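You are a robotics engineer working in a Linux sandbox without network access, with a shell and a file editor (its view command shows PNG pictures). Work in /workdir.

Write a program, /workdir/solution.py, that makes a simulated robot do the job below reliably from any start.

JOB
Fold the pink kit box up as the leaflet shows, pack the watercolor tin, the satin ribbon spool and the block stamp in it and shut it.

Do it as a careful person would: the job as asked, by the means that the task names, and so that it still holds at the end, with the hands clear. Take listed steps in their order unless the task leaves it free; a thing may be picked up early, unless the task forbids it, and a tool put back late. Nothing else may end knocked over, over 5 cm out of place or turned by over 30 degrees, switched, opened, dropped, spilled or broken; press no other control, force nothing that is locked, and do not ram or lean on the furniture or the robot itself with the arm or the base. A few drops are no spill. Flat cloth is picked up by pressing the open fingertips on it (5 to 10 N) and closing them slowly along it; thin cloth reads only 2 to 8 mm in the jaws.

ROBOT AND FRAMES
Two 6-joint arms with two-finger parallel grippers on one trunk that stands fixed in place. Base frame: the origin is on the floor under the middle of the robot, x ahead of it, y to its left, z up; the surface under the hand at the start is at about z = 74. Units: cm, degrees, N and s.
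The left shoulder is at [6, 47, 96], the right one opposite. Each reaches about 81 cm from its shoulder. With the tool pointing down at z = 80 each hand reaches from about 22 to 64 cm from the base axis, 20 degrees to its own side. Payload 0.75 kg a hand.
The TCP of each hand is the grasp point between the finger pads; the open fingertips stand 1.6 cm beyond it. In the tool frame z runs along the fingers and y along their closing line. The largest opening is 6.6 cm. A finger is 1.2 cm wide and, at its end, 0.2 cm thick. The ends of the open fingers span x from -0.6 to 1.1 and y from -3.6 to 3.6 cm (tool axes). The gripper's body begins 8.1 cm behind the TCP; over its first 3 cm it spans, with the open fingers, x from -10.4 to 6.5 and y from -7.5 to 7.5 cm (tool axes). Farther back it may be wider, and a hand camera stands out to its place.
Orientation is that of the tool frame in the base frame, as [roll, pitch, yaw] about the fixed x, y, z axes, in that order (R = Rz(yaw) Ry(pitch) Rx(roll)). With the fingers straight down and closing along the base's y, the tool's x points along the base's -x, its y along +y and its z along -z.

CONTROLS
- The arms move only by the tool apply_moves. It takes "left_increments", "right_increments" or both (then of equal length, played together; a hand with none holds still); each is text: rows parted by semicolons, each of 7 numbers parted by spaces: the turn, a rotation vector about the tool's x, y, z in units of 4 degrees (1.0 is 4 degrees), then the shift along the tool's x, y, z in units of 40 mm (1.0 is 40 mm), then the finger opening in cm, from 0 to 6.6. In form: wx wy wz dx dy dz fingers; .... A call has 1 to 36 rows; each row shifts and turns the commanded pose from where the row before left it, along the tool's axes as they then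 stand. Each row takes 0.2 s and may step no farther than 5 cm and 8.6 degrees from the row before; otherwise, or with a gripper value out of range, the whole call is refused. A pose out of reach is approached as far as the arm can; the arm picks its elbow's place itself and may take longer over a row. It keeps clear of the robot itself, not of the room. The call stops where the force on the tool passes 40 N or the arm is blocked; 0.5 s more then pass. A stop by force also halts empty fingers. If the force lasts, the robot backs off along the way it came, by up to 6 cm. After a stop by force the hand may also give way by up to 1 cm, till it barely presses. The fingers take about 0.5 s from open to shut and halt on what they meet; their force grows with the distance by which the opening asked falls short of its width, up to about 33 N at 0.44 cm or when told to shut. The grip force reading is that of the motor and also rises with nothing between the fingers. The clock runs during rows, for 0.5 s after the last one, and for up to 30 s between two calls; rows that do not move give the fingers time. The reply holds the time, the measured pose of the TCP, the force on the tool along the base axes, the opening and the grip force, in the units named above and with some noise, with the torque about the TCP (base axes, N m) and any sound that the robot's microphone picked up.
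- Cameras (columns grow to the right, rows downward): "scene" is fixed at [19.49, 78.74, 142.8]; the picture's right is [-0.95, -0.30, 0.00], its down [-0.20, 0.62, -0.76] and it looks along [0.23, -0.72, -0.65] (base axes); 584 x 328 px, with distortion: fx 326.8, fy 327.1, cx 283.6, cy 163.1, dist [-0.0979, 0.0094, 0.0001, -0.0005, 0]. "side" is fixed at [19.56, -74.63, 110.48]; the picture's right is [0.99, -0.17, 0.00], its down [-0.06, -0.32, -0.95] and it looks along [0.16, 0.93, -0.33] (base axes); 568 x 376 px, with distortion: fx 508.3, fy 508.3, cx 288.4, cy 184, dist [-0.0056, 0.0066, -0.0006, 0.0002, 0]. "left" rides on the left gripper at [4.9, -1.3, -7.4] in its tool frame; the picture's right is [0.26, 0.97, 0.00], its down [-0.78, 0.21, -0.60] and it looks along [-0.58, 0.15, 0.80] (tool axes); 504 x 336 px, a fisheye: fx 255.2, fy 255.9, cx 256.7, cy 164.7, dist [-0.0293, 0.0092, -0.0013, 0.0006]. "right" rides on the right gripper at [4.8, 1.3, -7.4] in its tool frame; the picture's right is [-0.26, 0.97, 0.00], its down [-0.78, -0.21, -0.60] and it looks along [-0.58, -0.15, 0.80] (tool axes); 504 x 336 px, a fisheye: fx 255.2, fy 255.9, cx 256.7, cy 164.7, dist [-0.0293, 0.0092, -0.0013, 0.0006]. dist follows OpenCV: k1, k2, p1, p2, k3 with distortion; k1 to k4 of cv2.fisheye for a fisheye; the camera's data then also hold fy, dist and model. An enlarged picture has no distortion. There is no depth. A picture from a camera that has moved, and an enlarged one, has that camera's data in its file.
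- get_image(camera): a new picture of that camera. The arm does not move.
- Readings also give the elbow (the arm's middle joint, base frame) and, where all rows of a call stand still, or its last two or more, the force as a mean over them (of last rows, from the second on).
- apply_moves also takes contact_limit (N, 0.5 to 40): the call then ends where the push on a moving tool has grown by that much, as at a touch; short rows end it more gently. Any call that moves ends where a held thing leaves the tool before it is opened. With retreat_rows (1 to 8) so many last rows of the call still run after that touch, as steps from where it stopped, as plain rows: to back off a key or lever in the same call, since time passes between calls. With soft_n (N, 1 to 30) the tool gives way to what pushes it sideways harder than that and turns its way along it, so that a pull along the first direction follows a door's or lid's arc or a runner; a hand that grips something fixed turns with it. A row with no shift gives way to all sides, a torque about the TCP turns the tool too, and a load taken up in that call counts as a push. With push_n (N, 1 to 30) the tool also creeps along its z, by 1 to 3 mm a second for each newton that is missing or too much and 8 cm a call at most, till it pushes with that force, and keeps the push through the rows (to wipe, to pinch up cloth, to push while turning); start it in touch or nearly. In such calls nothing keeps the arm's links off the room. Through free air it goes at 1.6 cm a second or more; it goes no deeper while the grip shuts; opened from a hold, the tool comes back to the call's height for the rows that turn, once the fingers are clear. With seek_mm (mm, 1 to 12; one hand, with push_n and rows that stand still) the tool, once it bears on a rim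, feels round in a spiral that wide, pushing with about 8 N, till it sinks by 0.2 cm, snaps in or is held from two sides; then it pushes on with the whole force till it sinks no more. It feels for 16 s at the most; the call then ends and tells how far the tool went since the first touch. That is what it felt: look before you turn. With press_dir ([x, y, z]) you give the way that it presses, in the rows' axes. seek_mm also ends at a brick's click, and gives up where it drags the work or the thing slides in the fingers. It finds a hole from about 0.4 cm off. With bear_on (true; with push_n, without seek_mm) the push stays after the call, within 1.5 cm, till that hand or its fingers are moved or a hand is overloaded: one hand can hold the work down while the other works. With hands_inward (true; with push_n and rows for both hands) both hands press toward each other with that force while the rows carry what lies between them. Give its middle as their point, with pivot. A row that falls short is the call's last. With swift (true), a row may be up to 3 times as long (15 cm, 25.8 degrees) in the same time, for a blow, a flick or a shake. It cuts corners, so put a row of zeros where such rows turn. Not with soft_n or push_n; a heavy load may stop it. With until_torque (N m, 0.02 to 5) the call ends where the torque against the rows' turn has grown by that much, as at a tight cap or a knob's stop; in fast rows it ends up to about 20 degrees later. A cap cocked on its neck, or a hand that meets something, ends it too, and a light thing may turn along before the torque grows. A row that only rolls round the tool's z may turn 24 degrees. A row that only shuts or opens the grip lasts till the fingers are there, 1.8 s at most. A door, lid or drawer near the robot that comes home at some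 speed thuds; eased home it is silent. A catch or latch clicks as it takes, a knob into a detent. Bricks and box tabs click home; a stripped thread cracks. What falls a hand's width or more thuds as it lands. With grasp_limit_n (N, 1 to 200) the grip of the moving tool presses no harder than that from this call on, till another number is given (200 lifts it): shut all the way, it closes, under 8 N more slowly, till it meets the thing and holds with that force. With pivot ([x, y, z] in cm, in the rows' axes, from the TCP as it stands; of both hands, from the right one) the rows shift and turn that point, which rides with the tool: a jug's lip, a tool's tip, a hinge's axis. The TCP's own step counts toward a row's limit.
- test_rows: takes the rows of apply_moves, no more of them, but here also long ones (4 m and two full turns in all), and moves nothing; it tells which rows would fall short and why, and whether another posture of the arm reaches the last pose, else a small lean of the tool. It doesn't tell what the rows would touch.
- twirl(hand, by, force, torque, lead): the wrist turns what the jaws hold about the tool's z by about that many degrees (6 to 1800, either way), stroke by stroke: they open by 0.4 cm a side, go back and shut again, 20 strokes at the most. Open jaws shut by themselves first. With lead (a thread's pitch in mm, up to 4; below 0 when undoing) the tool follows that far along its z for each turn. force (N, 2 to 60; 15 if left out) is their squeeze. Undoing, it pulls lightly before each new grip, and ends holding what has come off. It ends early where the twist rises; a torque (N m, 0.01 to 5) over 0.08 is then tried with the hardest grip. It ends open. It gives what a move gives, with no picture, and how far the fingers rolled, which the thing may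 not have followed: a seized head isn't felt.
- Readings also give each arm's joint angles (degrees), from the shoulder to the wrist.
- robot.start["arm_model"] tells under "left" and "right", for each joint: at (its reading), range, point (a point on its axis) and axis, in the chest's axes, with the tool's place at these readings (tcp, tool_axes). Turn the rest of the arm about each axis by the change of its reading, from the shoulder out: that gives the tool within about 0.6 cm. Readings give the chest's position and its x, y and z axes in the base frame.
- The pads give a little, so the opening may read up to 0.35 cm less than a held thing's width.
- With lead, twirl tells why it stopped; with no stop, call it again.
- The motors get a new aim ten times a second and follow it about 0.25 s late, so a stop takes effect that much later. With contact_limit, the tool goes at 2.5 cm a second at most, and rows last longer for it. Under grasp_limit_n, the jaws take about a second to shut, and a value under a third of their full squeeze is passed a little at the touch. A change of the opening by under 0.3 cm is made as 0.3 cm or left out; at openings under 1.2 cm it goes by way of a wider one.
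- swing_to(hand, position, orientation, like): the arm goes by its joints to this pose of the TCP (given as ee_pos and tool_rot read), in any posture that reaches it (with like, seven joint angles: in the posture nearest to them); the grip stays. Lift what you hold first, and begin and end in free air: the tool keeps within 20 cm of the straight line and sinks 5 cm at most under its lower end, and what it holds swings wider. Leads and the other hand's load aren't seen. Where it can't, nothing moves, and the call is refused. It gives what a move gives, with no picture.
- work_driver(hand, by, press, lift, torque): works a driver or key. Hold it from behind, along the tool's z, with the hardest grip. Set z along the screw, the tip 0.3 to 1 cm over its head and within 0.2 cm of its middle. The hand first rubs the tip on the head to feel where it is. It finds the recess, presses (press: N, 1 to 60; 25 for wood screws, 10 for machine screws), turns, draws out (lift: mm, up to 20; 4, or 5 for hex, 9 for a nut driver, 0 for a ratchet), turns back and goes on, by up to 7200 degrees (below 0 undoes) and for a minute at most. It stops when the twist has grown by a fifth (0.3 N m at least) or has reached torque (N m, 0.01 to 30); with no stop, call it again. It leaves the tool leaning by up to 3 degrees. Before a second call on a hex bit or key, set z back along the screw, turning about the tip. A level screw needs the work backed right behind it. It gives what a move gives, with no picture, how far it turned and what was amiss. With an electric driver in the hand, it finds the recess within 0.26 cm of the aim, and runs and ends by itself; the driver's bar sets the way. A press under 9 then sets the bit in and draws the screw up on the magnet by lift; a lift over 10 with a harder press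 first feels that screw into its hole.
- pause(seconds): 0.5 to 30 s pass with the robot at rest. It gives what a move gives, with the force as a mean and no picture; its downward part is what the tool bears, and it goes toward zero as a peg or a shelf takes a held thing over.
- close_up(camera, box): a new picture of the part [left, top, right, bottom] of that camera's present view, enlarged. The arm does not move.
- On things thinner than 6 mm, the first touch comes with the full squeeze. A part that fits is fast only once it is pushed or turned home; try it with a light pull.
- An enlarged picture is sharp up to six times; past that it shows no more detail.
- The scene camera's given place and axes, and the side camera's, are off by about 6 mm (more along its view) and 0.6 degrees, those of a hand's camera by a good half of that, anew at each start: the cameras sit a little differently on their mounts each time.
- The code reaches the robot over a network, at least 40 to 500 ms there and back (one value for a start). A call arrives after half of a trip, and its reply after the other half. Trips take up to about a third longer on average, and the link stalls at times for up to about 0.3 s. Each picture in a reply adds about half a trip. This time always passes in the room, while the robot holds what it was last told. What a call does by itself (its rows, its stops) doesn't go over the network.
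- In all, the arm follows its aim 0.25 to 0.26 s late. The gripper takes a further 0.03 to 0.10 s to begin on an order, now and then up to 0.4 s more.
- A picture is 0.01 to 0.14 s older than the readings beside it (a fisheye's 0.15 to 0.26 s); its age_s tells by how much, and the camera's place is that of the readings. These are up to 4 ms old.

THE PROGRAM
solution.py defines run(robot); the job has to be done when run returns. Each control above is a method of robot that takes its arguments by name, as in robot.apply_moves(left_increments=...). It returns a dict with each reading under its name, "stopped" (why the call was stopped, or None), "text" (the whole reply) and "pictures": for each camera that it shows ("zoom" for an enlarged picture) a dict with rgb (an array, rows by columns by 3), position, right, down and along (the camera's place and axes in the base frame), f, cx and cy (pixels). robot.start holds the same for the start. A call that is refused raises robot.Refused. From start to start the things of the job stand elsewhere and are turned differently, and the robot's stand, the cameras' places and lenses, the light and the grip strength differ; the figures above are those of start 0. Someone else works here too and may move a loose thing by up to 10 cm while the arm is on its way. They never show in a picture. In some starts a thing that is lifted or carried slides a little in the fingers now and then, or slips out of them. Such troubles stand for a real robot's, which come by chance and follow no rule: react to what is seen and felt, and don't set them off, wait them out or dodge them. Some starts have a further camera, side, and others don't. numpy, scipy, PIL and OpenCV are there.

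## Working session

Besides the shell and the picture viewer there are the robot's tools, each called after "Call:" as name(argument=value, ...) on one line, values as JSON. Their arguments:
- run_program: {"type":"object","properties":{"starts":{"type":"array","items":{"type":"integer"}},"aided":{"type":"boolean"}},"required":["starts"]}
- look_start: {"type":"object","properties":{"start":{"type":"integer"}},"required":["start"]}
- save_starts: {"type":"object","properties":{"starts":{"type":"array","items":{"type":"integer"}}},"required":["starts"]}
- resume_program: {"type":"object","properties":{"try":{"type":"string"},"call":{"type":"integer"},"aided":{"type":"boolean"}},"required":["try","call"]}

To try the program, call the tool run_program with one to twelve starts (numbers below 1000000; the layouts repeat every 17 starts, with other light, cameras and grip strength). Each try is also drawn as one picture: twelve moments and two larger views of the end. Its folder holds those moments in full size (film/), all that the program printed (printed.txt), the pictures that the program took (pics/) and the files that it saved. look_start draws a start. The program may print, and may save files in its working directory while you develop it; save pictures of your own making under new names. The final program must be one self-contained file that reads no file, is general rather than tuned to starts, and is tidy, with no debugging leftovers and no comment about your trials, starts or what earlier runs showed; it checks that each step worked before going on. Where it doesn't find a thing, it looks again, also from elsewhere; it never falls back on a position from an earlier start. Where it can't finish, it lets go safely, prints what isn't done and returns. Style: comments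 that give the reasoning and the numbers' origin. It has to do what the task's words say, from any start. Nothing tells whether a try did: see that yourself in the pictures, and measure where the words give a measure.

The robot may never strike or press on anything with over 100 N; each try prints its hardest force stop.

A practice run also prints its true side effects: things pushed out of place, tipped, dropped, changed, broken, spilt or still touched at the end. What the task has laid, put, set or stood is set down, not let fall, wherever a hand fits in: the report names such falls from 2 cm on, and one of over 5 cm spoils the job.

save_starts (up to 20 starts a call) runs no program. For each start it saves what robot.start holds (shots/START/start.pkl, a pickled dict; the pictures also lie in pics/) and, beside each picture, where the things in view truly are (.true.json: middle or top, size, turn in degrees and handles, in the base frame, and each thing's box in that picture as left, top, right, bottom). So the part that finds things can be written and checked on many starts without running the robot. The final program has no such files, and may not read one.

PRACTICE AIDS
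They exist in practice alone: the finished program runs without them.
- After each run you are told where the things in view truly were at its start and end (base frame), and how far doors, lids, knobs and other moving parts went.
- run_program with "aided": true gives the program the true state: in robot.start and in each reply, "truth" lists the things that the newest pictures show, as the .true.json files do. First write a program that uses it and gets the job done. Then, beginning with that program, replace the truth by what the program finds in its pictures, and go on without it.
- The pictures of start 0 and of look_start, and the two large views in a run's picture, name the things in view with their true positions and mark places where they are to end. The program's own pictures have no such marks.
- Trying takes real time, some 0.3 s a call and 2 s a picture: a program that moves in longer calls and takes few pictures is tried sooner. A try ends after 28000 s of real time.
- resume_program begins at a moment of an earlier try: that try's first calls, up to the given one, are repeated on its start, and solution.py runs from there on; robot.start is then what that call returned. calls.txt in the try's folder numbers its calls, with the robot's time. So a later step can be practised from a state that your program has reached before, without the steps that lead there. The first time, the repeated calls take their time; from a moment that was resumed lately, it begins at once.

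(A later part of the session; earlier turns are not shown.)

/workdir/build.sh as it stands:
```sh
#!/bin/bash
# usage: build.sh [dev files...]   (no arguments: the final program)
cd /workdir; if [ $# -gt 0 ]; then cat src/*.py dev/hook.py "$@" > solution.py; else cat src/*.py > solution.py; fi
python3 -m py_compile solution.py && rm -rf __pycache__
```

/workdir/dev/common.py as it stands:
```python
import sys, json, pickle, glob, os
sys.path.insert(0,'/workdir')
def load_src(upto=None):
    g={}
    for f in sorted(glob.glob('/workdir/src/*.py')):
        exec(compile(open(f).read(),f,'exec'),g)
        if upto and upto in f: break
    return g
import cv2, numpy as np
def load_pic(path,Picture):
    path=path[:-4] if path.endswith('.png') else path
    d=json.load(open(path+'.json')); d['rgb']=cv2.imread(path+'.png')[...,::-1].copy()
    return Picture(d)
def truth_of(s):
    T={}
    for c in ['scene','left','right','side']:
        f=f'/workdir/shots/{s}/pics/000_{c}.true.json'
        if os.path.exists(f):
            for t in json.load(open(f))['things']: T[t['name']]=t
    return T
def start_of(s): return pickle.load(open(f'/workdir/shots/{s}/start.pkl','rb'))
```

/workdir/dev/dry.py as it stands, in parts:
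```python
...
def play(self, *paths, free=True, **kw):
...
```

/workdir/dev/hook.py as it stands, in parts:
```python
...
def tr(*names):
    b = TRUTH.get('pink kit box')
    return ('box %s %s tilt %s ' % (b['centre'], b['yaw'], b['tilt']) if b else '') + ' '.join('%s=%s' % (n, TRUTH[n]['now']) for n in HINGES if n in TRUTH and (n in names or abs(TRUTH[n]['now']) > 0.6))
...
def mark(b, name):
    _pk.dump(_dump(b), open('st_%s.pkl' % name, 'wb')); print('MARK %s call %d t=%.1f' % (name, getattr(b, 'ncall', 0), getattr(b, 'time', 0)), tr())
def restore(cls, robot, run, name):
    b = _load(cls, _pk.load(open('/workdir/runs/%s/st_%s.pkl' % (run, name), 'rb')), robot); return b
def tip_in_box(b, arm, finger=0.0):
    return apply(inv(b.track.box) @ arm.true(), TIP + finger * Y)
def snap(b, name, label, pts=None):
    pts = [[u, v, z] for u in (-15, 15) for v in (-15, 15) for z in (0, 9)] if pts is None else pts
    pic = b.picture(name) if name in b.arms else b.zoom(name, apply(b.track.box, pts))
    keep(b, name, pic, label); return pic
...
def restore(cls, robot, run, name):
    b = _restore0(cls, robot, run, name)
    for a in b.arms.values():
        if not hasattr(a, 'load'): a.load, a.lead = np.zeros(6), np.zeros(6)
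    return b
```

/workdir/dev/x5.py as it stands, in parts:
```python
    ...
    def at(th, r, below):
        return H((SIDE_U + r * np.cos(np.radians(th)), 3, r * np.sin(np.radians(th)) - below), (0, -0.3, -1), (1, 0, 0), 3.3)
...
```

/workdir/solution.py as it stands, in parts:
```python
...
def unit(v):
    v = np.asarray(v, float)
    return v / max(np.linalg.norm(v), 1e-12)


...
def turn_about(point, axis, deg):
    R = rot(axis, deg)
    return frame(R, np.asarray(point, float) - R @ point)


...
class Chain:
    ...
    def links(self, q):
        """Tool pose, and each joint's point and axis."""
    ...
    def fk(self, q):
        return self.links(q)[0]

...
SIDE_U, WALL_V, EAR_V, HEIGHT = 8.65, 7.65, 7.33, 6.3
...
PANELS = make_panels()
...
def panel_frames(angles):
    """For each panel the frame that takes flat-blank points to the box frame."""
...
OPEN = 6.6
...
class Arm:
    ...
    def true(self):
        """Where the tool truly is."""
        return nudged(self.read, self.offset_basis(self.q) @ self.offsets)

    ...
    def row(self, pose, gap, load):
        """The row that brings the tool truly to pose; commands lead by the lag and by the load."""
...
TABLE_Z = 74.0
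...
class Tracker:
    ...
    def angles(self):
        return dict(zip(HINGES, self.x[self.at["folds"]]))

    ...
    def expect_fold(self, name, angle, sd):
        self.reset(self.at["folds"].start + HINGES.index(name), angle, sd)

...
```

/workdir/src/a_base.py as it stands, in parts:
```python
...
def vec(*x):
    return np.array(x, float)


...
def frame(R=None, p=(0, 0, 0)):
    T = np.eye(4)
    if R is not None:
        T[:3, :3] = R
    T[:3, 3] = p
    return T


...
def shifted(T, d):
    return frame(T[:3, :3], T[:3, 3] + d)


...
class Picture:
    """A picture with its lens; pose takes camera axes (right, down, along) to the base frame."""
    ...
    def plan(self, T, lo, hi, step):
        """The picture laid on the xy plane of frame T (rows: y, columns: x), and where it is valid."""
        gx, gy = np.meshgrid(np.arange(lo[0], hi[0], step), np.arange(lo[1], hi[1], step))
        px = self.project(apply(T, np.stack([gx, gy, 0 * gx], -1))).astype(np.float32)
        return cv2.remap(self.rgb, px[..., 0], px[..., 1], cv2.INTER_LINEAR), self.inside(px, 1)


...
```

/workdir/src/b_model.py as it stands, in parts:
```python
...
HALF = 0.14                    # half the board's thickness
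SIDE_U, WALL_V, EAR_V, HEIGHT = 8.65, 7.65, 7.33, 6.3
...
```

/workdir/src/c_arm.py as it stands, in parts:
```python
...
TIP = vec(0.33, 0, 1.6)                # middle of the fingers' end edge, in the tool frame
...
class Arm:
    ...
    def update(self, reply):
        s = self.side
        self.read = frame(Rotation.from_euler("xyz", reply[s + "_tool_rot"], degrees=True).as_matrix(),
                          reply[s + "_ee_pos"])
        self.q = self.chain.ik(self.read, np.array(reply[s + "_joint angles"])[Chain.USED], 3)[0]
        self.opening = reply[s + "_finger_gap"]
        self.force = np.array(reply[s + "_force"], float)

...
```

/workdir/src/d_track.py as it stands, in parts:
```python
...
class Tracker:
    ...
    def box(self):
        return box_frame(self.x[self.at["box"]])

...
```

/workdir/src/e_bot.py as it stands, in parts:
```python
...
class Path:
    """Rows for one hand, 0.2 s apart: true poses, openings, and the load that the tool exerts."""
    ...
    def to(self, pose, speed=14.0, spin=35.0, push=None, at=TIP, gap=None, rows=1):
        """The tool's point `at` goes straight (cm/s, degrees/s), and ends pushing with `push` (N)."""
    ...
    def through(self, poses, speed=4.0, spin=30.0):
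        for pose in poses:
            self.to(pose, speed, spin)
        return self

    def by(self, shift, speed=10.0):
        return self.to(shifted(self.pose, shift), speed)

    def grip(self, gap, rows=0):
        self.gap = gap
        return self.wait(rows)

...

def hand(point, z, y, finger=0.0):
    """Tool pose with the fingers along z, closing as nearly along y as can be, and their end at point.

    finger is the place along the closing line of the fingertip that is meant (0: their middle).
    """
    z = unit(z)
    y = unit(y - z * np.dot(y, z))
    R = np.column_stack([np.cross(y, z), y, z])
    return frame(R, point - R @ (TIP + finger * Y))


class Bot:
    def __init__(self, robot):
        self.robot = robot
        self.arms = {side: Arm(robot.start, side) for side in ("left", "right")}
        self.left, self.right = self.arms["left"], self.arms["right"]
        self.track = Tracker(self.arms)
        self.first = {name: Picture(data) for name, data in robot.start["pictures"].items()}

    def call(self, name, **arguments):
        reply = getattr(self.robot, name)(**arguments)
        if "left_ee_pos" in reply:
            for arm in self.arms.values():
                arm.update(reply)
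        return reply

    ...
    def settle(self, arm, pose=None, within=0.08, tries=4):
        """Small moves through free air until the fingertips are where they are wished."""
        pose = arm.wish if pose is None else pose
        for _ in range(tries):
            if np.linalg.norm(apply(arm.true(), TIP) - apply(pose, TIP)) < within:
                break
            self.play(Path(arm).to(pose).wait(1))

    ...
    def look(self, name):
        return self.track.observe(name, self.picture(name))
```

View /workdir/pics/m.png

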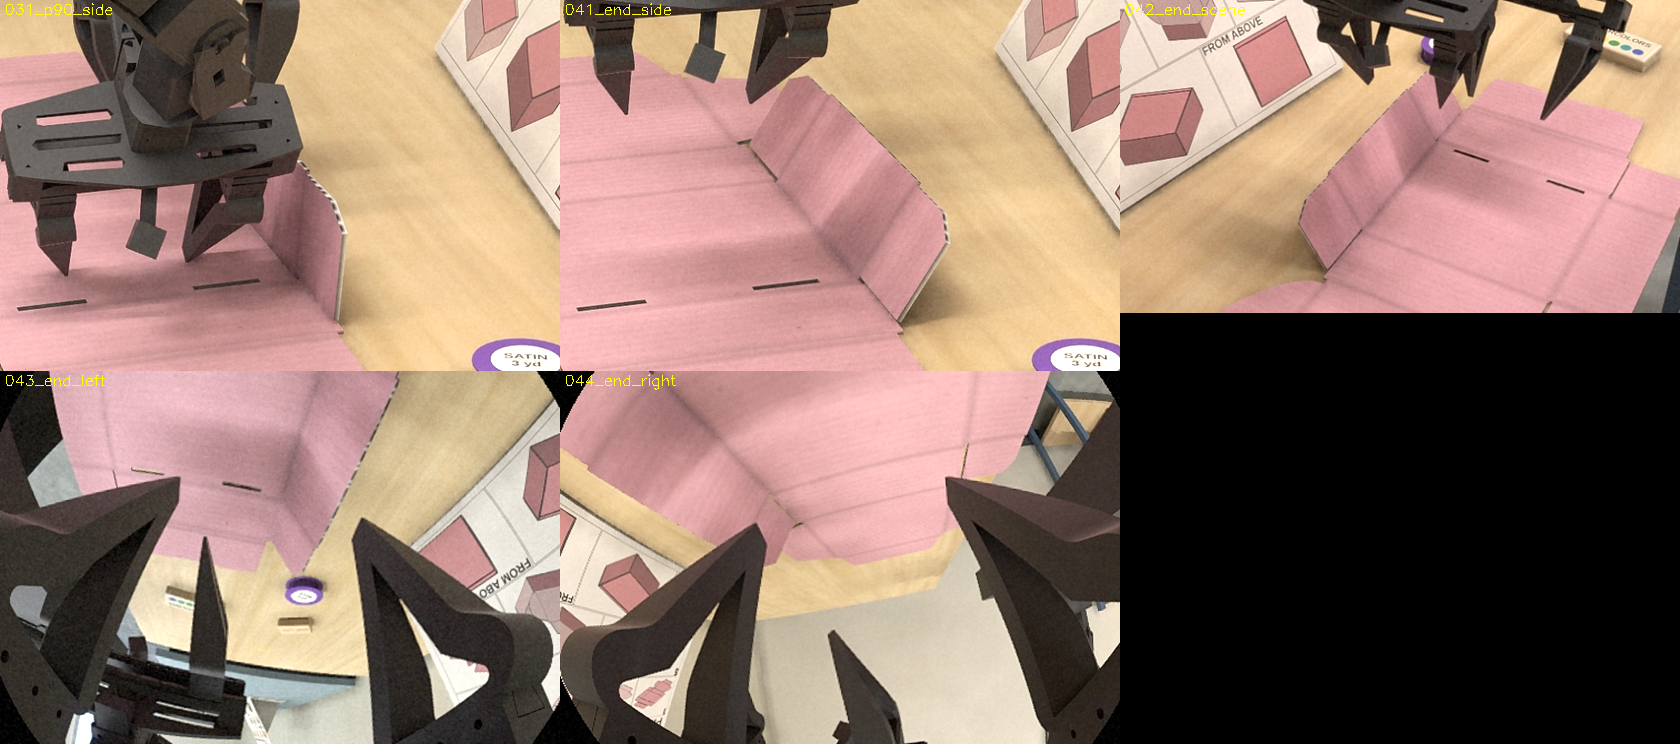

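```bash
cd /workdir
cat > dev/x6.py <<'E'
def run(robot):
    b = restore(Bot, robot, '018_start5', 'sideR')
    L, R = b.left, b.right
    dry = 'DRY' in globals()
    b.track.x[b.track.at['box']] = [37.42, 10.7, 74.14, 0, 0, 3]
    def H(p, z, y, f=0): return b.track.box @ hand(vec(*p), vec(*z), vec(*y), f)
    pts = [[u, v, z] for u in (-2, 18) for v in (-13, 13) for z in (0, 8)]
    def say(l): print(l, 'out', tip_in_box(b, L, L.opening / 2), tr('sideR'))
    hold = H((-3, -4, HALF + 0.25), (0, 0.7, -1), (-1, 0, 0))
    def over(t, r=4.8):
        c, s = np.cos(np.radians(t)), np.sin(np.radians(t))
        p = (SIDE_U + r * c + 0.14 * s, 3, r * s - 0.14 * c + 0.13) if t >= 90 else (SIDE_U + 6.23 * c + 0.14, 3, 4.8 - 0.03 * (90 - t))
        return H(p, (0, -0.3, -1), (1, 0, 0), 3.3)
    b.play(Path(R).to(shifted(hold, 3 * Z)).to(shifted(hold, 0.4 * Z), 4).wait(1), Path(L).to(shifted(over(45), 6 * Z)).to(over(45)).wait(1))
    b.play(Path(R).to(hold, 1.5).to(hold, push=-15 * Z, rows=3).wait(1), free=False)
    say('start')
    for top, wait in ((112, 0), (112, 10), (112, 30), (112, 30), (135, 0), (135, 10), (150, 0), (160, 0), (170, 0), (170, 10)):
        p = Path(L)
        for t in np.linspace(45, top, 14):
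            p.to(over(t), 6, push=b.track.box[:3, :3] @ vec(-np.sin(np.radians(t)), 0, np.cos(np.radians(t))) * 2, at=TIP + 3.3 * Y)
        b.play(p.wait(1), free=False); say('%d/%d' % (top, wait))
        if wait: b.call('pause', seconds=wait)
        if top == 170 and wait: snap(b, 'side', 'flat', pts)
        b.play(Path(L).through([over(t) for t in np.linspace(top, 45, 10)], 8).wait(2)); say('    free')
    b.call('pause', seconds=20); say('later')
    b.play(Path(L).by(8 * Z).wait(10), Path(R).by(0.3 * Z, 1).by(9 * Z)); say('end')
    snap(b, 'side', 'end', pts)
    mark(b, 'sideR')
E
./build.sh dev/x6.py && python3 dev/dry.py
```

```text
dry ok: 23 moves, 78 s
```

Call:
resume_program(try="018_start5", call=44, aided=true)

```text
start 5: the program ran to its end; ended at 256 s after 31 calls; force stops 0; side effects: none; picture: runs/019_start5/film.png
truly, at the start (base frame, cm): pink kit box middle [38.0, 11.0, 74.1], turned 1.0 degrees; watercolor tin middle [38.4, -21.9, 74.8], turned 172.0 degrees; pink kit box inside top [38.0, 11.2, 74.3], turned 1.0 degrees; satin ribbon spool middle [53.6, -11.0, 74.8], turned -19.0 degrees; block stamp middle [56.0, -22.8, 74.8], turned -151.0 degrees; pink kit box inner wall middle [38.3, -6.8, 74.1], turned to -0.0 degrees (shut 90.0, open 0.0); pink kit box left side middle [26.2, 10.8, 74.1], turned to -0.0 degrees (shut 90.0, open 0.0); pink kit box wall top middle [38.3, -3.3, 74.1], turned to -0.0 degrees (shut 90.0, open 0.0); pink kit box left front ear middle [26.4, 0.5, 74.1], turned to -0.0 degrees (shut 90.0, open 0.0); pink kit box front wall middle [38.2, 0.2, 74.1], turned to -0.0 degrees (shut 90.0, open 0.0); pink kit box left back ear middle [26.0, 21.0, 74.1], turned to 0.0 degrees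 (shut 90.0, open 0.0); pink kit box back wall middle [37.8, 21.8, 74.1], turned to -0.0 degrees (shut 90.0, open 0.0); pink kit box right front ear middle [50.0, 1.0, 74.1], turned to -0.0 degrees (shut 90.0, open 0.0); pink kit box right side middle [49.8, 11.2, 74.1], turned to -0.0 degrees (shut 90.0, open 0.0); pink kit box left lid wing middle [27.0, 32.3, 74.1], turned to 0.0 degrees (shut 90.0, open 0.0); pink kit box right back ear middle [49.6, 21.5, 74.1], turned to 0.0 degrees (shut 90.0, open 0.0)
truly, at the end (base frame, cm): pink kit box middle [37.2, 10.6, 74.2], turned 3.0 degrees; watercolor tin middle [38.4, -21.9, 74.8], turned 172.0 degrees; pink kit box inside top [37.2, 10.7, 74.3], turned 3.0 degrees; satin ribbon spool middle [53.6, -11.0, 74.8], turned -19.0 degrees; block stamp middle [56.0, -22.8, 74.8], turned -151.0 degrees; pink kit box right side middle [45.9, 11.1, 77.3], turned to 90.0 degrees (shut 90.0, open 0.0); pink kit box right back ear middle [46.4, 21.2, 77.3], turned to -22.7 degrees (shut 90.0, open 0.0); pink kit box front wall middle [37.9, -0.2, 74.2], turned to 0.0 degrees (shut 90.0, open 0.0); pink kit box left side middle [25.4, 9.9, 74.2], turned to 0.0 degrees (shut 90.0, open 0.0); pink kit box wall top middle [38.1, -3.7, 74.2], turned to -0.0 degrees (shut 90.0, open 0.0); pink kit box left front ear middle [26.1, -0.4, 74.2], turned to 0.0 degrees (shut 90.0, open 0.0); pink kit box right front ear middle [47.6, 1.1, 77.3], turned to -22.7 degrees (shut 90.0, open 0.0); pink kit box inner wall middle [38.3, -7.2, 74.2], turned to -0.0 degrees (shut 90.0, open 0.0); pink kit box back wall middle [36.6, 21.4, 74.2], turned to -0.0 degrees (shut 90.0, open 0.0); pink kit box left back ear middle [24.8, 20.1, 74.2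], turned to 0.0 degrees (shut 90.0, open 0.0); pink kit box right lid wing middle [46.5, 32.6, 74.2], turned to 0.0 degrees (shut 90.0, open 0.0)
truly, parts that move: pink kit box inner wall turns from 90 (shut) to 0 (open) degrees: -0 at the start, -0 to -0 on the way, -0 at the end; pink kit box left side turns from 90 (shut) to 0 (open) degrees: -0 at the start, -0 to -0 on the way, 0 at the end; pink kit box wall top turns from 90 (shut) to 0 (open) degrees: -0 at the start, -0 to -0 on the way, -0 at the end; pink kit box left front ear turns from 90 (shut) to 0 (open) degrees: -0 at the start, -0 to -0 on the way, 0 at the end; pink kit box front wall turns from 90 (shut) to 0 (open) degrees: -0 at the start, -0 to -0 on the way, 0 at the end; pink kit box left back ear turns from 90 (shut) to 0 (open) degrees: 0 at the start, 0 to 0 on the way, 0 at the end; pink kit box back wall turns from 90 (shut) to 0 (open) degrees: -0 at the start, -0 to -0 on the way, -0 at the end; pink kit box right front ear turns from 90 (shut) to 0 (open) degrees: -0 at the start, -48.2 to 0.1 on the way, -22.7 at the end
start out [13.03  2.93  3.5 ] box [37.4, 10.7, 74.1] 3.0 tilt 0 sideR=57.4
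112/0 out [6.85 2.88 4.57] box [37.4, 10.7, 74.1] 3.0 tilt 0 sideR=115.4
    free out [13.08  2.98  3.36] box [37.4, 10.7, 74.1] 3.0 tilt 0 sideR=61.3
112/10 out [6.74 2.81 4.55] box [37.4, 10.7, 74.1] 3.0 tilt 0 sideR=116.7
    free out [13.17  2.97  3.35] box [37.4, 10.7, 74.1] 3.0 tilt 0 sideR=68.4
112/30 out [6.75 2.91 4.67] box [37.4, 10.7, 74.1] 3.0 tilt 0 sideR=115.6
    free out [13.11  3.08  3.46] box [37.3, 10.6, 74.1] 3.0 tilt 0 sideR=68.4
112/30 out [6.97 2.77 4.68] box [37.3, 10.6, 74.1] 3.0 tilt 0 sideR=112.7
    free out [13.42  3.06  3.29] box [37.3, 10.6, 74.1] 3.0 tilt 0 sideR=68.4
135/0 out [5.3  2.76 3.99] box [37.3, 10.6, 74.1] 3.0 tilt 0 sideR=132.3
    free out [13.07  2.85  3.54] box [37.3, 10.6, 74.1] 3.0 tilt 0 sideR=72.6
135/10 out [5.41 2.75 3.96] box [37.3, 10.6, 74.1] 3.0 tilt 0 sideR=131.5
    free out [13.16  2.97  3.56] box [37.3, 10.6, 74.1] 3.0 tilt 0 sideR=77.4
150/0 out [5.28 2.8  3.23] box [37.3, 10.6, 74.1] 3.0 tilt 0 sideR=138.4 frontearR=-6.2 backearR=-6.2
    free out [13.36  2.94  3.49] box [37.3, 10.6, 74.1] 3.0 tilt 0 sideR=79.4 frontearR=-0.8 backearR=-0.8
160/0 out [5.2  2.84 2.91] box [37.3, 10.6, 74.1] 3.0 tilt 0 sideR=142.3 frontearR=-14.1 backearR=-14.1
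    free out [13.23  3.15  3.3 ] box [37.3, 10.6, 74.1] 3.0 tilt 0 sideR=81.5 frontearR=-4.2 backearR=-4.2
170/0 out [5.21 2.66 2.62] box [37.3, 10.6, 74.1] 3.0 tilt 0 sideR=145.2 frontearR=-22.0 backearR=-22.0
    free out [12.94  2.91  3.36] box [37.3, 10.6, 74.1] 3.0 tilt 0 sideR=83.5 frontearR=-9.0 backearR=-8.9
170/10 out [5.34 2.49 2.49] box [37.3, 10.6, 74.1] 3.0 tilt 0 sideR=145.7 frontearR=-24.1 backearR=-24.1
    free out [13.24  3.08  3.23] box [37.2, 10.6, 74.1] 3.0 tilt 0 sideR=90.0 frontearR=-22.7 backearR=-22.7
later out [13.3   3.06  3.15] box [37.2, 10.6, 74.1] 3.0 tilt 0 sideR=90.0 frontearR=-22.7 backearR=-22.7
end out [13.09  2.82 11.83] box [37.2, 10.6, 74.2] 3.0 tilt 0 sideR=90.0 frontearR=-22.7 backearR=-22.7
MARK sideR call 75 t=256.3 box [37.2, 10.6, 74.2] 3.0 tilt 0 sideR=90.0 frontearR=-22.7 backearR=-22.7
```

```bash
cd /workdir
cat > dev/plan_view.py <<'E'
import sys; sys.path.insert(0,'/workdir/dev')
from common import *
g=load_src(); globals().update({k:v for k,v in g.items() if not k.startswith('__')})
tiles=[]
for s in range(17):
    st=start_of(s); T=truth_of(s)
    pic=Picture(st['pictures']['scene'])
    im,ok=pic.plan(frame(p=(0,0,74)),(10,-50),(90,70),0.33)
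    im[~ok]=0; im=np.ascontiguousarray(im[::-1,:,::-1])
    def P(x,y): return (int((x-10)/0.33),im.shape[0]-int((y+50)/0.33))
    for x in range(20,90,10): cv2.line(im,P(x,-50),P(x,70),(255,255,255) if x!=30 else (0,255,255),1)
    for y in range(-40,70,20): cv2.line(im,P(10,y),P(14,y),(255,255,255) if y else (0,255,255),2)
    cv2.putText(im,str(s),(4,16),0,0.6,(0,255,0),2)
    tiles.append(im)
    b=T['pink kit box']; print(s,b['centre'][:2],b['yaw'],'|',' '.join('%s(%.0f,%.0f)'%(n.split()[-1],*T[n]['centre'][:2]) for n in ('watercolor tin','satin ribbon spool','block stamp','box leaflet') if n in T), T.get('box leaflet',{}).get('yaw'),T.get('box leaflet',{}).get('size'))
tiles.append(tiles[0]*0)
cv2.imwrite('pics/m.png',np.vstack([np.hstack(tiles[i:i+6]) for i in (0,6,12)]))
E
python3 dev/plan_view.py
```

```text
0 [34.3, 12.3] 0.0 | tin(30,-16) spool(51,-10) stamp(52,-24) None None
1 [37.3, 11.4] -25.0 | tin(34,-21) spool(58,-27) stamp(45,-20) None None
2 [40.9, 20.8] 12.0 | tin(52,-16) spool(46,-6) stamp(64,11) None None
3 [39.8, 20.7] -6.0 | tin(39,-8) spool(58,-9) stamp(33,-29) None None
4 [40.0, 17.1] -1.0 | tin(36,-28) spool(41,-12) stamp(59,-21) None None
5 [38.0, 11.0] 1.0 | tin(38,-22) spool(54,-11) stamp(56,-23) None None
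6 [44.5, 13.3] 38.0 | tin(36,-18) spool(50,-14) stamp(48,-23) None None
7 [41.5, 5.9] 18.0 | tin(62,-24) spool(41,-23) stamp(38,-32) None None
8 [44.2, 10.5] -7.0 | tin(56,-34) spool(58,-20) stamp(42,-21) None None
9 [38.5, 2.1] -38.0 | tin(36,-26) spool(52,-19) stamp(49,-33) None None
10 [41.7, 11.7] -2.0 | tin(54,-25) spool(58,-11) stamp(38,-21) None None
11 [42.3, 11.1] -6.0 | tin(38,-16) spool(64,-24) stamp(54,-21) None None
12 [39.3, 3.6] 22.0 | tin(33,-27) spool(49,-31) stamp(56,-22) None None
13 [44.8, 33.3] 11.0 | tin(46,7) spool(40,-7) stamp(64,12) None None
14 [45.7, 19.5] 28.0 | tin(50,-6) spool(57,-22) stamp(42,-22) None None
15 [46.7, 5.1] -16.0 | tin(40,-32) spool(33,-20) stamp(57,-24) None None
16 [42.6, 11.2] 21.0 | tin(67,-14) spool(63,-27) stamp(52,-21) None None
```

View /workdir/pics/m.png

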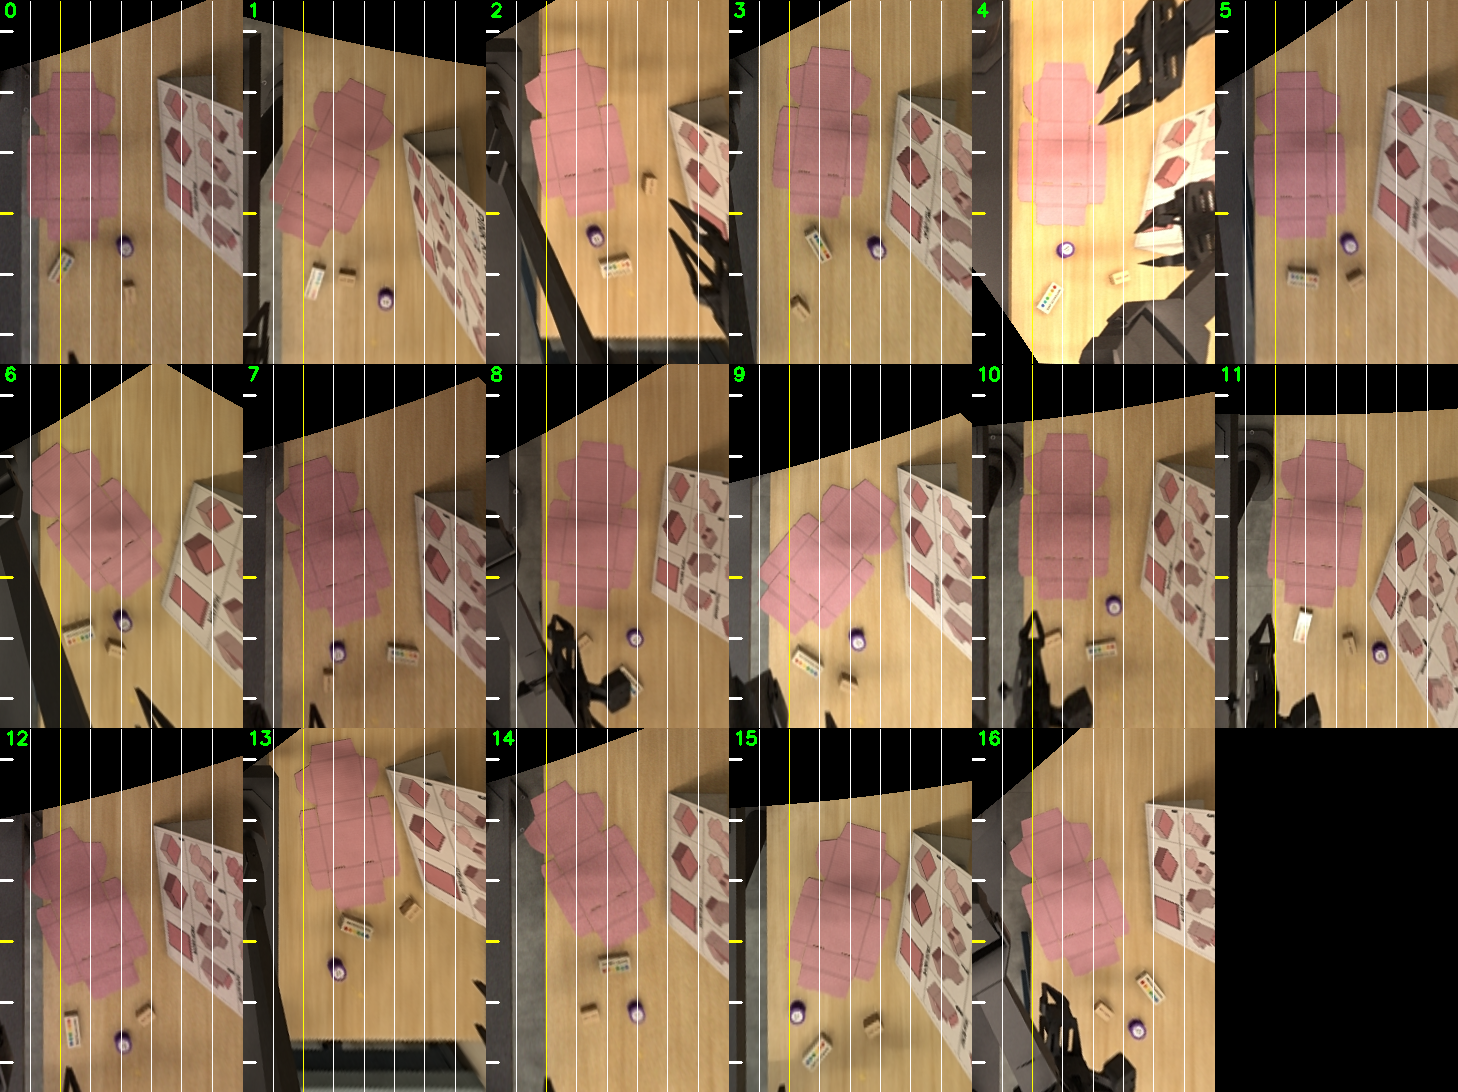

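```bash
cd /workdir && ls pics runs/002_start0/pics runs/003_start0/pics
```

```text
pics:
all_scene.png
leaf.png
m.png
rect.png

runs/002_start0/pics:
000_left.json
000_left.png
000_right.json
000_right.png
000_scene.json
000_scene.png
000_side.json
000_side.png
001_zoom.json
001_zoom.png
002_zoom.json
002_zoom.png
003_zoom.json
003_zoom.png
004_zoom.json
004_zoom.png
005_zoom.json
005_zoom.png
006_zoom.json
006_zoom.png
007_zoom.json
007_zoom.png
008_zoom.json
008_zoom.png
009_zoom.json
009_zoom.png
010_zoom.json
010_zoom.png

runs/003_start0/pics:
000_left.json
000_left.png
000_right.json
000_right.png
000_scene.json
000_scene.png
000_side.json
000_side.png
005_side.json
005_side.png
006_zoom.json
006_zoom.png
008_side.json
008_side.png
009_zoom.json
009_zoom.png
011_right.json
011_right.png
013_zoom.json
013_zoom.png
014_right.json
014_right.png
032_left.json
032_left.png
033_zoom.json
033_zoom.png
034_zoom.json
034_zoom.png
035_zoom.json
035_zoom.png
```

View /workdir/pics/leaf.png

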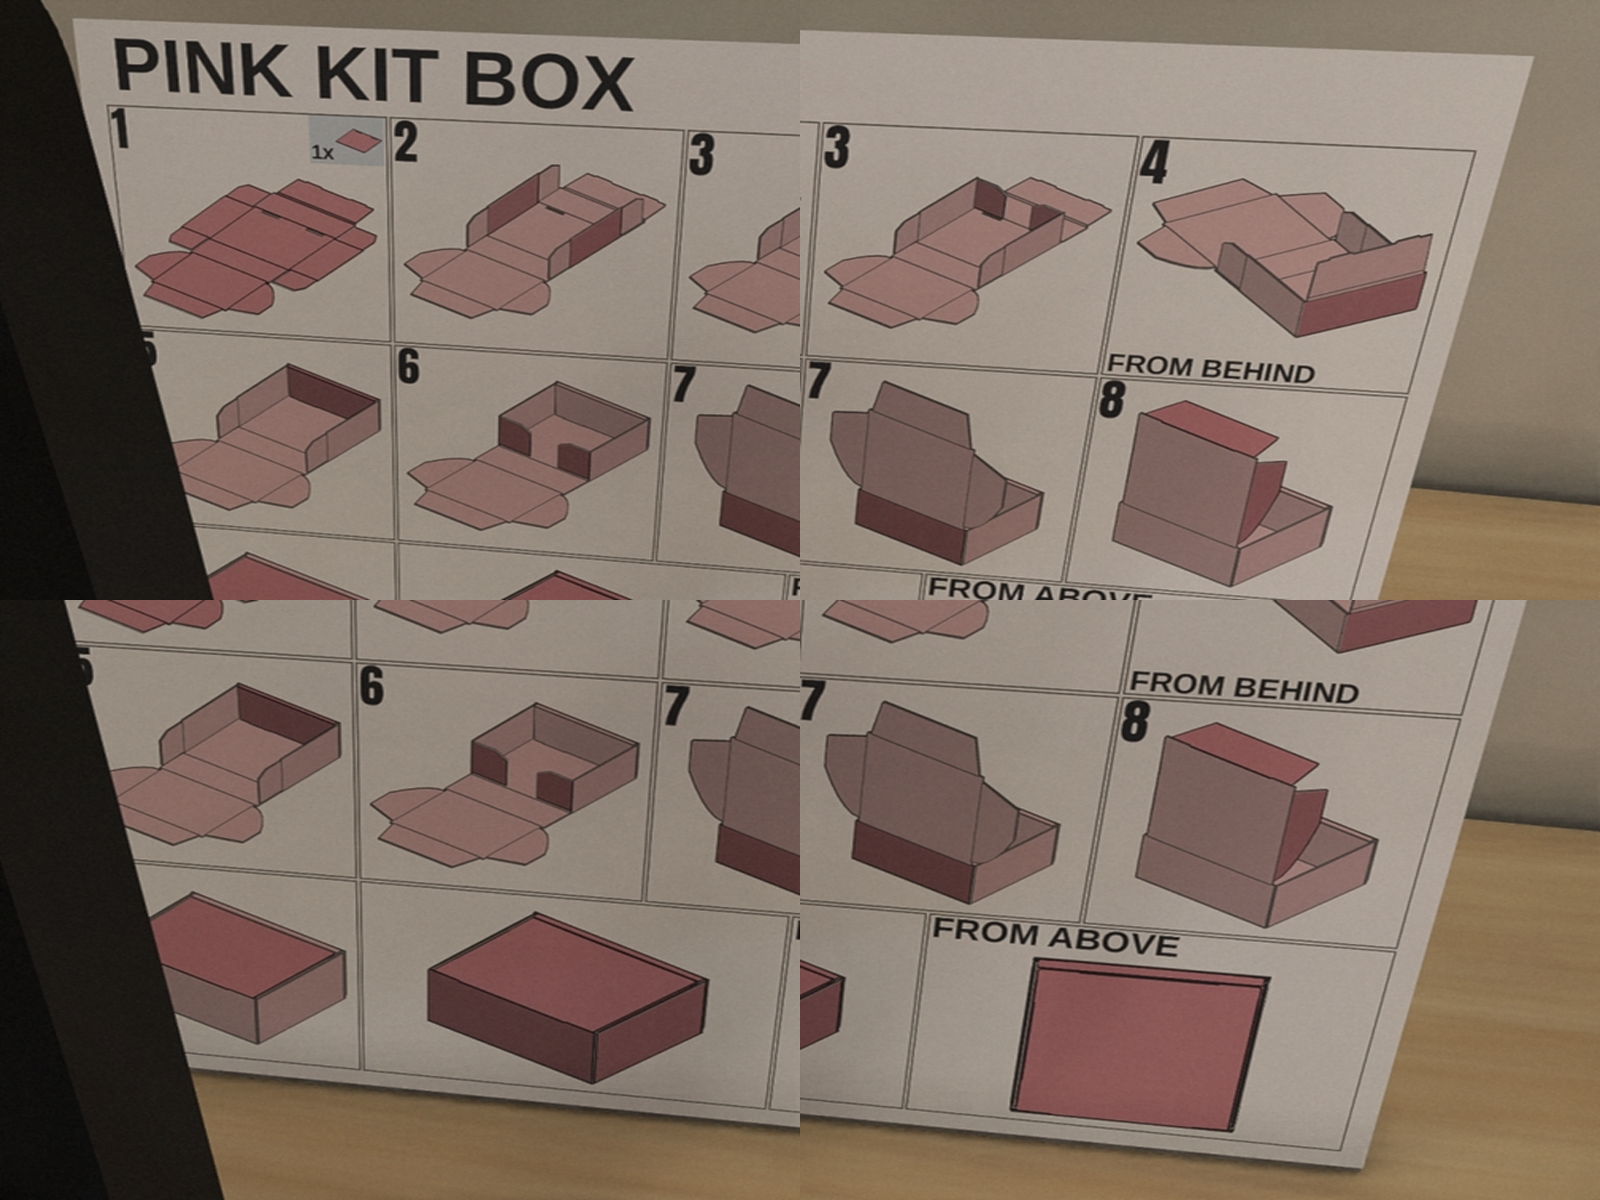

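```bash
cd /workdir
python3 - <<'E'
s=open('/workdir/src/e_bot.py').read()
a=s.index('def hand('); b=s.index('class Bot')
s=s[:a]+'''def hand(point, z, y, finger=0.0):
    """Tool pose with the fingers along z, closing as nearly along y as can be, and their end at point.

    finger is the place along the closing line of the fingertip that is meant (0: their middle).
    The end edge is 0.96 cm long; when it slants, it is its lower corner that has the point's height.
    """
    z = unit(z)
    y = unit(y - z * np.dot(y, z))
    R = np.column_stack([np.cross(y, z), y, z])
    return frame(R, point - R @ (TIP + finger * Y) + 0.48 * abs(R[2, 0]) * Z)


def leaning(deg, toward):
    """The fingers' direction when the hand leans from the upright toward that level direction."""
    return -np.cos(np.radians(deg)) * Z - np.sin(np.radians(deg)) * unit(toward)


def cis(deg):
    return np.cos(np.radians(deg)), np.sin(np.radians(deg))


'''+s[b:]
s=s.replace('''    def by(self, shift, speed=10.0):''','''    def over(self, pose, height, gap=None):
        """Up to that height of the fingertips, across, and down to pose."""
        def raised(T):
            return shifted(T, max(TABLE_Z + height - apply(T, TIP)[2], 0) * Z)
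        return self.to(raised(self.pose)).to(raised(pose), gap=gap).to(pose, 10)

    def by(self, shift, speed=10.0):''')
open('/workdir/src/e_bot.py','w').write(s)
E
cat > src/f_fold.py <<'E'


# ---------------------------------------------------------------- folding

REACH = {"side": 6.23, "wing": 5.43, "flap": 5.45, "inner": 5.98}       # from hinge to free edge
SHOULDER_WAY = {"left": Y, "right": -Y}


def kind(name):
    return name.rstrip("LR")


def set_after(fold):
    """The angle that a crease keeps after it has been held at this one for some seconds."""
    return 0.6 * (fold - 4)


class Folder(Bot):
    def at(self, point, z, y, finger=0.0):
        """hand(), with the point and the directions in the box frame."""
        return self.track.box @ hand(vec(*point), z, y, finger)

    def along(self, direction):
        return self.track.box[:3, :3] @ direction

    def hinge_of(self, name, shift):
        """A point on a hinge whose parent lies flat, and the way out from it (box frame)."""
        p = PANELS[name]
        return p.hinge + shift * np.abs(p.axis), np.cross(p.axis, Z)

    def hold(self, arm, spot, lean, force=15.0):
        """Shut fingertips press the board on the table."""
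        pose = self.at((*spot, HALF), leaning(lean, SHOULDER_WAY[arm.side]), self.closing(arm))
        self.play(Path(arm).over(shifted(pose, 2 * Z), 9, gap=0).to(shifted(pose, 0.3 * Z), 4).wait(1))
        self.play(Path(arm).to(pose, 1.5).to(pose, push=-force * Z, rows=3).wait(1), free=False)

    def closing(self, arm):
        """The closing line across the box that turns the hand's bulky camera bracket outward."""
        return -X if arm.side == "left" else X

    def let_go(self, arm, height=10.0):
        p = Path(arm).to(arm.wish, rows=2)
        self.play(p.by(max(TABLE_Z + height - apply(p.pose, TIP)[2], 0) * Z))

    def pinch_up(self, arm, name, shift, lean, y, roll=42.0):
        """Lifts a flat panel: one fingertip stands in the crease, the other grips the free edge,
        and the hand rolls about the crease."""
        hinge, out = self.hinge_of(name, shift)
        s, length, press = np.sign(np.dot(y, out)), REACH[kind(name)], 15.0
        held = length - 0.28

        def pose(angle, gap, up=0.0):
            T = hand(hinge - 0.5 * (OPEN - length - 0.27) * out + HALF * Z, lean, y, -s * gap / 2)
            return shifted(self.track.box @ turn_about(hinge + HALF * Z, PANELS[name].axis, angle - 2.6) @ T, up * Z)
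        self.play(Path(arm).over(pose(0, OPEN, 2), 9, gap=OPEN).to(pose(0, OPEN, 0.6), 4).wait(1))
        self.look(arm.side)
        self.settle(arm, pose(0, OPEN, 0.5), tries=3)
        both = TIP - s * Y
        p = Path(arm).to(pose(0, OPEN), 1.5).to(pose(0, OPEN), push=-press * Z, at=both, rows=3).wait(1)
        p.grip(length - 0.63).to(pose(0, held), push=-press * Z, at=both, rows=3).wait(2)
        for angle in np.linspace(0, roll, 9)[1:]:
            p.to(pose(angle, held), push=-press * Z, at=TIP - s * held / 2 * Y)
        self.play(p.wait(12), free=False)
        gripped = arm.opening > length - 0.55
        self.note("pinch", name, arm.opening)
        self.play(Path(arm).grip(OPEN).to(pose(roll, OPEN), rows=3).wait(1).to(pose(roll, OPEN, 3)).to(pose(0, OPEN, 5)))
        return gripped

    def fold_over(self, arm, name, shift, lean, y, fold):
        """The outer finger takes a raised panel by its edge and carries it round to the angle fold."""
        hinge, out = self.hinge_of(name, shift)
        s, length, bite = np.sign(np.dot(y, out)), REACH[kind(name)], 1.4
        start = self.track.angles[name]

        def pose(angle, clear=0.0):
            c, n = cis(angle)
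            r = length if angle < 90 else length - bite
            height = max(length * n - bite, -0.05) if angle < 90 else r * n - HALF * c
            return self.at(hinge + (r * c + HALF * n + clear) * out + height * Z, lean, y, s * OPEN / 2)
        p = Path(arm).over(pose(start, 0.7), 9, gap=OPEN)
        for angle in np.linspace(start, fold, int((fold - start) / 7) + 2):
            c, n = cis(angle)
            push = -4 * out if angle < 55 else 1.5 * (c * Z - n * out)
            p.to(pose(angle), 5, push=self.along(push), at=TIP + s * OPEN / 2 * Y)
        self.play(p.wait(20), free=False)
        self.note("over", name)
        rest = set_after(fold)
        self.play(Path(arm).through([pose(a) for a in np.linspace(fold, rest - 14, 8)], 8).by(4 * Z))
        self.track.expect_fold(name, rest, 4)

    def fold_ear(self, arm, name, fold=153.0):
        """One finger sweeps the ear round; then the other, outside the side wall, squeezes against it."""
        s, e = (1 if name.endswith("R") else -1), (1 if name.startswith("back") else -1)
        y, lean, height, radius = self.closing(arm), leaning(25, e * Y), 2.3, 4.3
        sweeper = -s * np.sign(y[0])
        tilt = np.tan(np.radians(90 - self.track.angles["side" + name[-1]]))

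        def pose(angle, gap, out=0.0):
            c, n = cis(angle)
            corner = vec(s * (SIDE_U + out - radius * n + HALF * c), e * (EAR_V + radius * c + HALF * n + 0.45), height)
            return self.at(corner, lean, y, sweeper * gap / 2)
        start = self.track.angles[name]
        p = Path(arm).over(pose(min(start, 0), 0, 6 * tilt + 2.6), 9, gap=0)
        for angle, gap in ((20, 0), (40, 2), (55, 4.5), (70, OPEN), (85, OPEN), (100, OPEN), (115, OPEN)):
            p.to(pose(angle, gap, height * tilt), 5, gap=gap)
        arc = [(a, 0.3 + radius * cis(a)[1] + slack) for a, slack in ((125, 2.2), (135, 1.2), (145, 0.4), (fold, 0))]
        for angle, gap in arc:
            p.to(pose(angle, gap), 3, gap=gap, rows=2)
        self.play(p.wait(20), free=False)
        self.note("ear", name, arm.opening)
        p = Path(arm)
        for angle, gap in arc[-2::-1] + [(110, OPEN), (95, OPEN), (75, OPEN)]:
            p.to(pose(angle, gap, height * tilt * (angle < 120)), 6, gap=gap)
        self.play(p.by(6.5 * Z))
        self.track.expect_fold(name, set_after(fold), 4)

    def raise_front(self, arm, top=70.0):
        """The lower finger hooks under the inner wall; all three creases give, the lowest the most."""
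        lean, bent = leaning(35, -Y), self.track.angles["inner"]

        def pose(front):
            frames = panel_frames(dict(self.track.angles, front=front, rim=0.47 * front, inner=bent + 0.38 * front))
            tip = apply(frames["inner"], (0, -19.0, -HALF))
            edge = apply(frames["inner"], (0, -20.6, -HALF))
            tip[2] = max(min(tip[2], edge[2] - 2.2), -0.05) if front < 35 else tip[2]
            tip[1] = min(tip[1], edge[1] + 0.7 * (edge[2] - tip[2])) if front < 35 else tip[1]
            return self.at(tip, lean, Y, -OPEN / 2)
        p = Path(arm).over(shifted(pose(0), self.along(-2.5 * Y)), 9, gap=OPEN)
        self.play(p.through([pose(f) for f in np.linspace(0, top, 15)], 7).wait(20), free=False)
        self.note("raised", "front")
        self.play(Path(arm).through([pose(f) for f in np.linspace(top, 35, 6)], 8).by(self.along(-4 * Y)))

    def roll_in(self, arm):
        """One fingertip holds the front wall up while the other rolls the inner wall down over the ears."""
        def pose(lean, gap, height, back=0.0):
            return self.at((0, -WALL_V - HALF - back, height), leaning(lean, -Y), Y, -gap / 2)
        p = Path(arm).to(pose(35, 5.5, 4.3, 12), gap=5.5).to(pose(35, 5.5, 4.3), 4)
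        self.play(p, free=False)
        self.note("fork", "front")
        p = Path(arm)
        for lean, gap, height in ((26, 5.2, 4.3), (17, 4.9, 4.3), (8, 4.6, 4.2), (0, 4.3, 4.0), (0, 4.0, 3.2), (0, 3.2, 2.4)):
            p.to(pose(lean, gap, height), 3, 20, gap=gap)
        self.play(p, free=False)
        self.note("down", "front")
        p = Path(arm)
        for gap, height in ((2.4, 2.0), (1.6, 1.8), (0.6, 1.8)):
            p.to(pose(0, max(gap, 0.95), height), 3, gap=gap, rows=2)
        self.play(p.wait(10), free=False)
        self.note("squeezed", "front", arm.opening)
        self.play(Path(arm).to(pose(0, 3, 1.8, 1), gap=3, rows=3).by(8 * Z))

    def note(self, *words):
        pass
E
cat > dev/body.py <<'E'
"""Point model of a hand and arm for offline clearance checks."""
import numpy as np
def grid(lo, hi, step=1.0):
    ax = [np.linspace(a, b, max(2, int((b - a) / step) + 1)) for a, b in zip(lo, hi)]
    P = np.stack(np.meshgrid(*ax), -1).reshape(-1, 3)
    return P[((P == lo) | (P == hi)).any(1)]
BODY = np.vstack([grid((-3.3, -7.5, -11), (3.3, 7.5, -8.1)), grid((-10.4, -2.3, -12.5), (-3, 2.3, -8.1)), grid((3, -2.6, -9), (6.5, 2.6, -6.2)), grid((-3.2, -3.2, -23), (3.2, 3.2, -11), 1.5)])
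def fingers(gap):
    out = []
    for s in (-1, 1):
        for d in np.linspace(0, 9.7, 12):
            e = min(d, 5.5)
            out += [(x, s * (gap / 2 + t), 1.6 - d) for x in (-0.15 - 0.36 * e, 0.33, 0.81 + 0.21 * e) for t in (0, 0.2 + 0.4 * e)]
    return np.array(out)
E
cat > dev/dry.py <<'E'
"""Dry run of solution.py: perfect arms, no pictures. Reports reach use and clearances."""
import sys, os, pickle, inspect, numpy as np
sys.path.insert(0, '/workdir/dev'); from body import *
from scipy.spatial import cKDTree
os.makedirs('/tmp/dry', exist_ok=True); os.chdir('/tmp/dry')
g = {'__name__': 'dry'}; exec(compile(open('/workdir/solution.py').read(), 'solution.py', 'exec'), g)
Bot, Arm, apply = g['Bot'], g['Arm'], g['apply']
stat = {'t': 0, 'calls': 0}
SHEET = {}
for n, p in g['PANELS'].items():
    lo, hi = p.outline.min(0), p.outline.max(0)
    P = np.stack(np.meshgrid(*[np.linspace(a + .01, b - .01, int((b - a) / 0.7) + 2) for a, b in zip(lo, hi)]), -1).reshape(-1, 2)
    P = P[g['in_polygon'](p.outline, P)]; SHEET[n] = np.c_[P, 0 * P[:, 0]]
def cloud(a):
    T = a.true(); pts = a.chain.links(a.q)[1]
    return apply(T, BODY), apply(T, fingers(a.gap)), np.linspace(pts[2], pts[4], 12)
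def play(self, *paths, free=True, **kw):
    n = max(len(p.rows) for p in paths); stat['t'] += n * 0.2 + 0.8; stat['calls'] += 1
    where = '/'.join('%s:%d' % (f.function, f.lineno) for f in inspect.stack()[1:3][::-1])
    for p in paths: p.wait(n - len(p.rows))
    fr = g['panel_frames'](self.track.angles); names = sum([[k] * len(v) for k, v in SHEET.items()], [])
    box = cKDTree(np.vstack([apply(self.track.box @ fr[k], v) for k, v in SHEET.items()]))
    worst = {}
    def flag(key, value, limit, text):
        if value < limit and value < worst.get(key, (1e9,))[0]: worst[key] = (value, text)
    for i in range(n):
        for p in paths:
            a = p.arm; q0 = a.q_wish.copy()
            try: a.row(*p.rows[i])
            except g['Trouble'] as e: print('  XX', where, 'row', i, e, np.round(a.q)); raise
            a.q = a.q_wish.copy(); a.read = a.chain.fk(a.q); a.opening = a.gap
            t = '%s row %d/%d q %s' % (a.side, i, n, np.round(a.q))
            flag('limit', np.minimum(a.q - a.chain.lo, a.chain.hi - a.q).min(), 4, t); flag('elbow', a.q[2], 30, t); flag('step', -np.abs(a.q - q0).max(), -14, t)
            body, fing, _ = cloud(a)
            flag('table', body[:, 2].min() - 74, 2, t)
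            flag('platform', np.hypot(np.maximum(body[:, 0] - 17, 0), np.maximum(body[:, 2] - 83, 0)).min(), 2, t)
            d, k = box.query(body); flag('box', d.min(), 1.2, names[k[d.argmin()]] + ' ' + t)
        (b1, f1, e1), (b2, f2, e2) = cloud(self.left), cloud(self.right)
        h1, h2 = np.vstack([b1, f1]), np.vstack([b2, f2]); t2 = cKDTree(h2)
        flag('hands', min(t2.query(h1)[0].min(), t2.query(e1)[0].min() - 3, cKDTree(h1).query(e2)[0].min() - 3), 3, 'row %d/%d' % (i, n))
    for k, (v, t) in worst.items(): print('  !! %s %s %.1f %s' % (where, k, v, t))
    return {}
Bot.play = play
Bot.look = lambda *a, **k: (1, 0)
Bot.settle = lambda self, arm, pose=None, **k: pose is None or play(self, g['Path'](arm).to(pose))
Bot.call = lambda *a, **k: {}
g['snap'] = lambda *a, **k: None; g['mark'] = lambda *a, **k: None; g['DRY'] = True
class R: start = None
if len(sys.argv) > 1: R.start = pickle.load(open('/workdir/shots/%s/start.pkl' % sys.argv[1], 'rb'))
g['print'] = lambda *a, **k: None
try: g['run'](R()); print('dry ok: %d moves, %.0f s' % (stat['calls'], stat['t']))
except g['Trouble'] as e: print('dry trouble', e)
E
python3 - <<'E'
import pickle
s=pickle.load(open('/workdir/shots/7/start.pkl','rb')); print(s.keys()); print(s['arm_model']['left']['range']); print([t['name'] for t in s.get('truth',[])])
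E
```

```text
dict_keys(['stopped', 'text', 'time_s', 'left_ee_pos', 'left_tool_rot', 'left_force', 'left_wrist_torque', 'left_finger_gap', 'left_grip_force', 'left_joint angles', 'left_elbow', 'right_ee_pos', 'right_tool_rot', 'right_force', 'right_wrist_torque', 'right_finger_gap', 'right_grip_force', 'right_joint angles', 'right_elbow', 'chest position', 'chest axes', 'pictures', 'arm_model'])
[[-175.0, 175.0], [-104.0, 70.0], [0.0, 0.0], [2.0, 178.0], [-175.0, 175.0], [-105.0, 126.0], [-175.0, 175.0]]
[]
```

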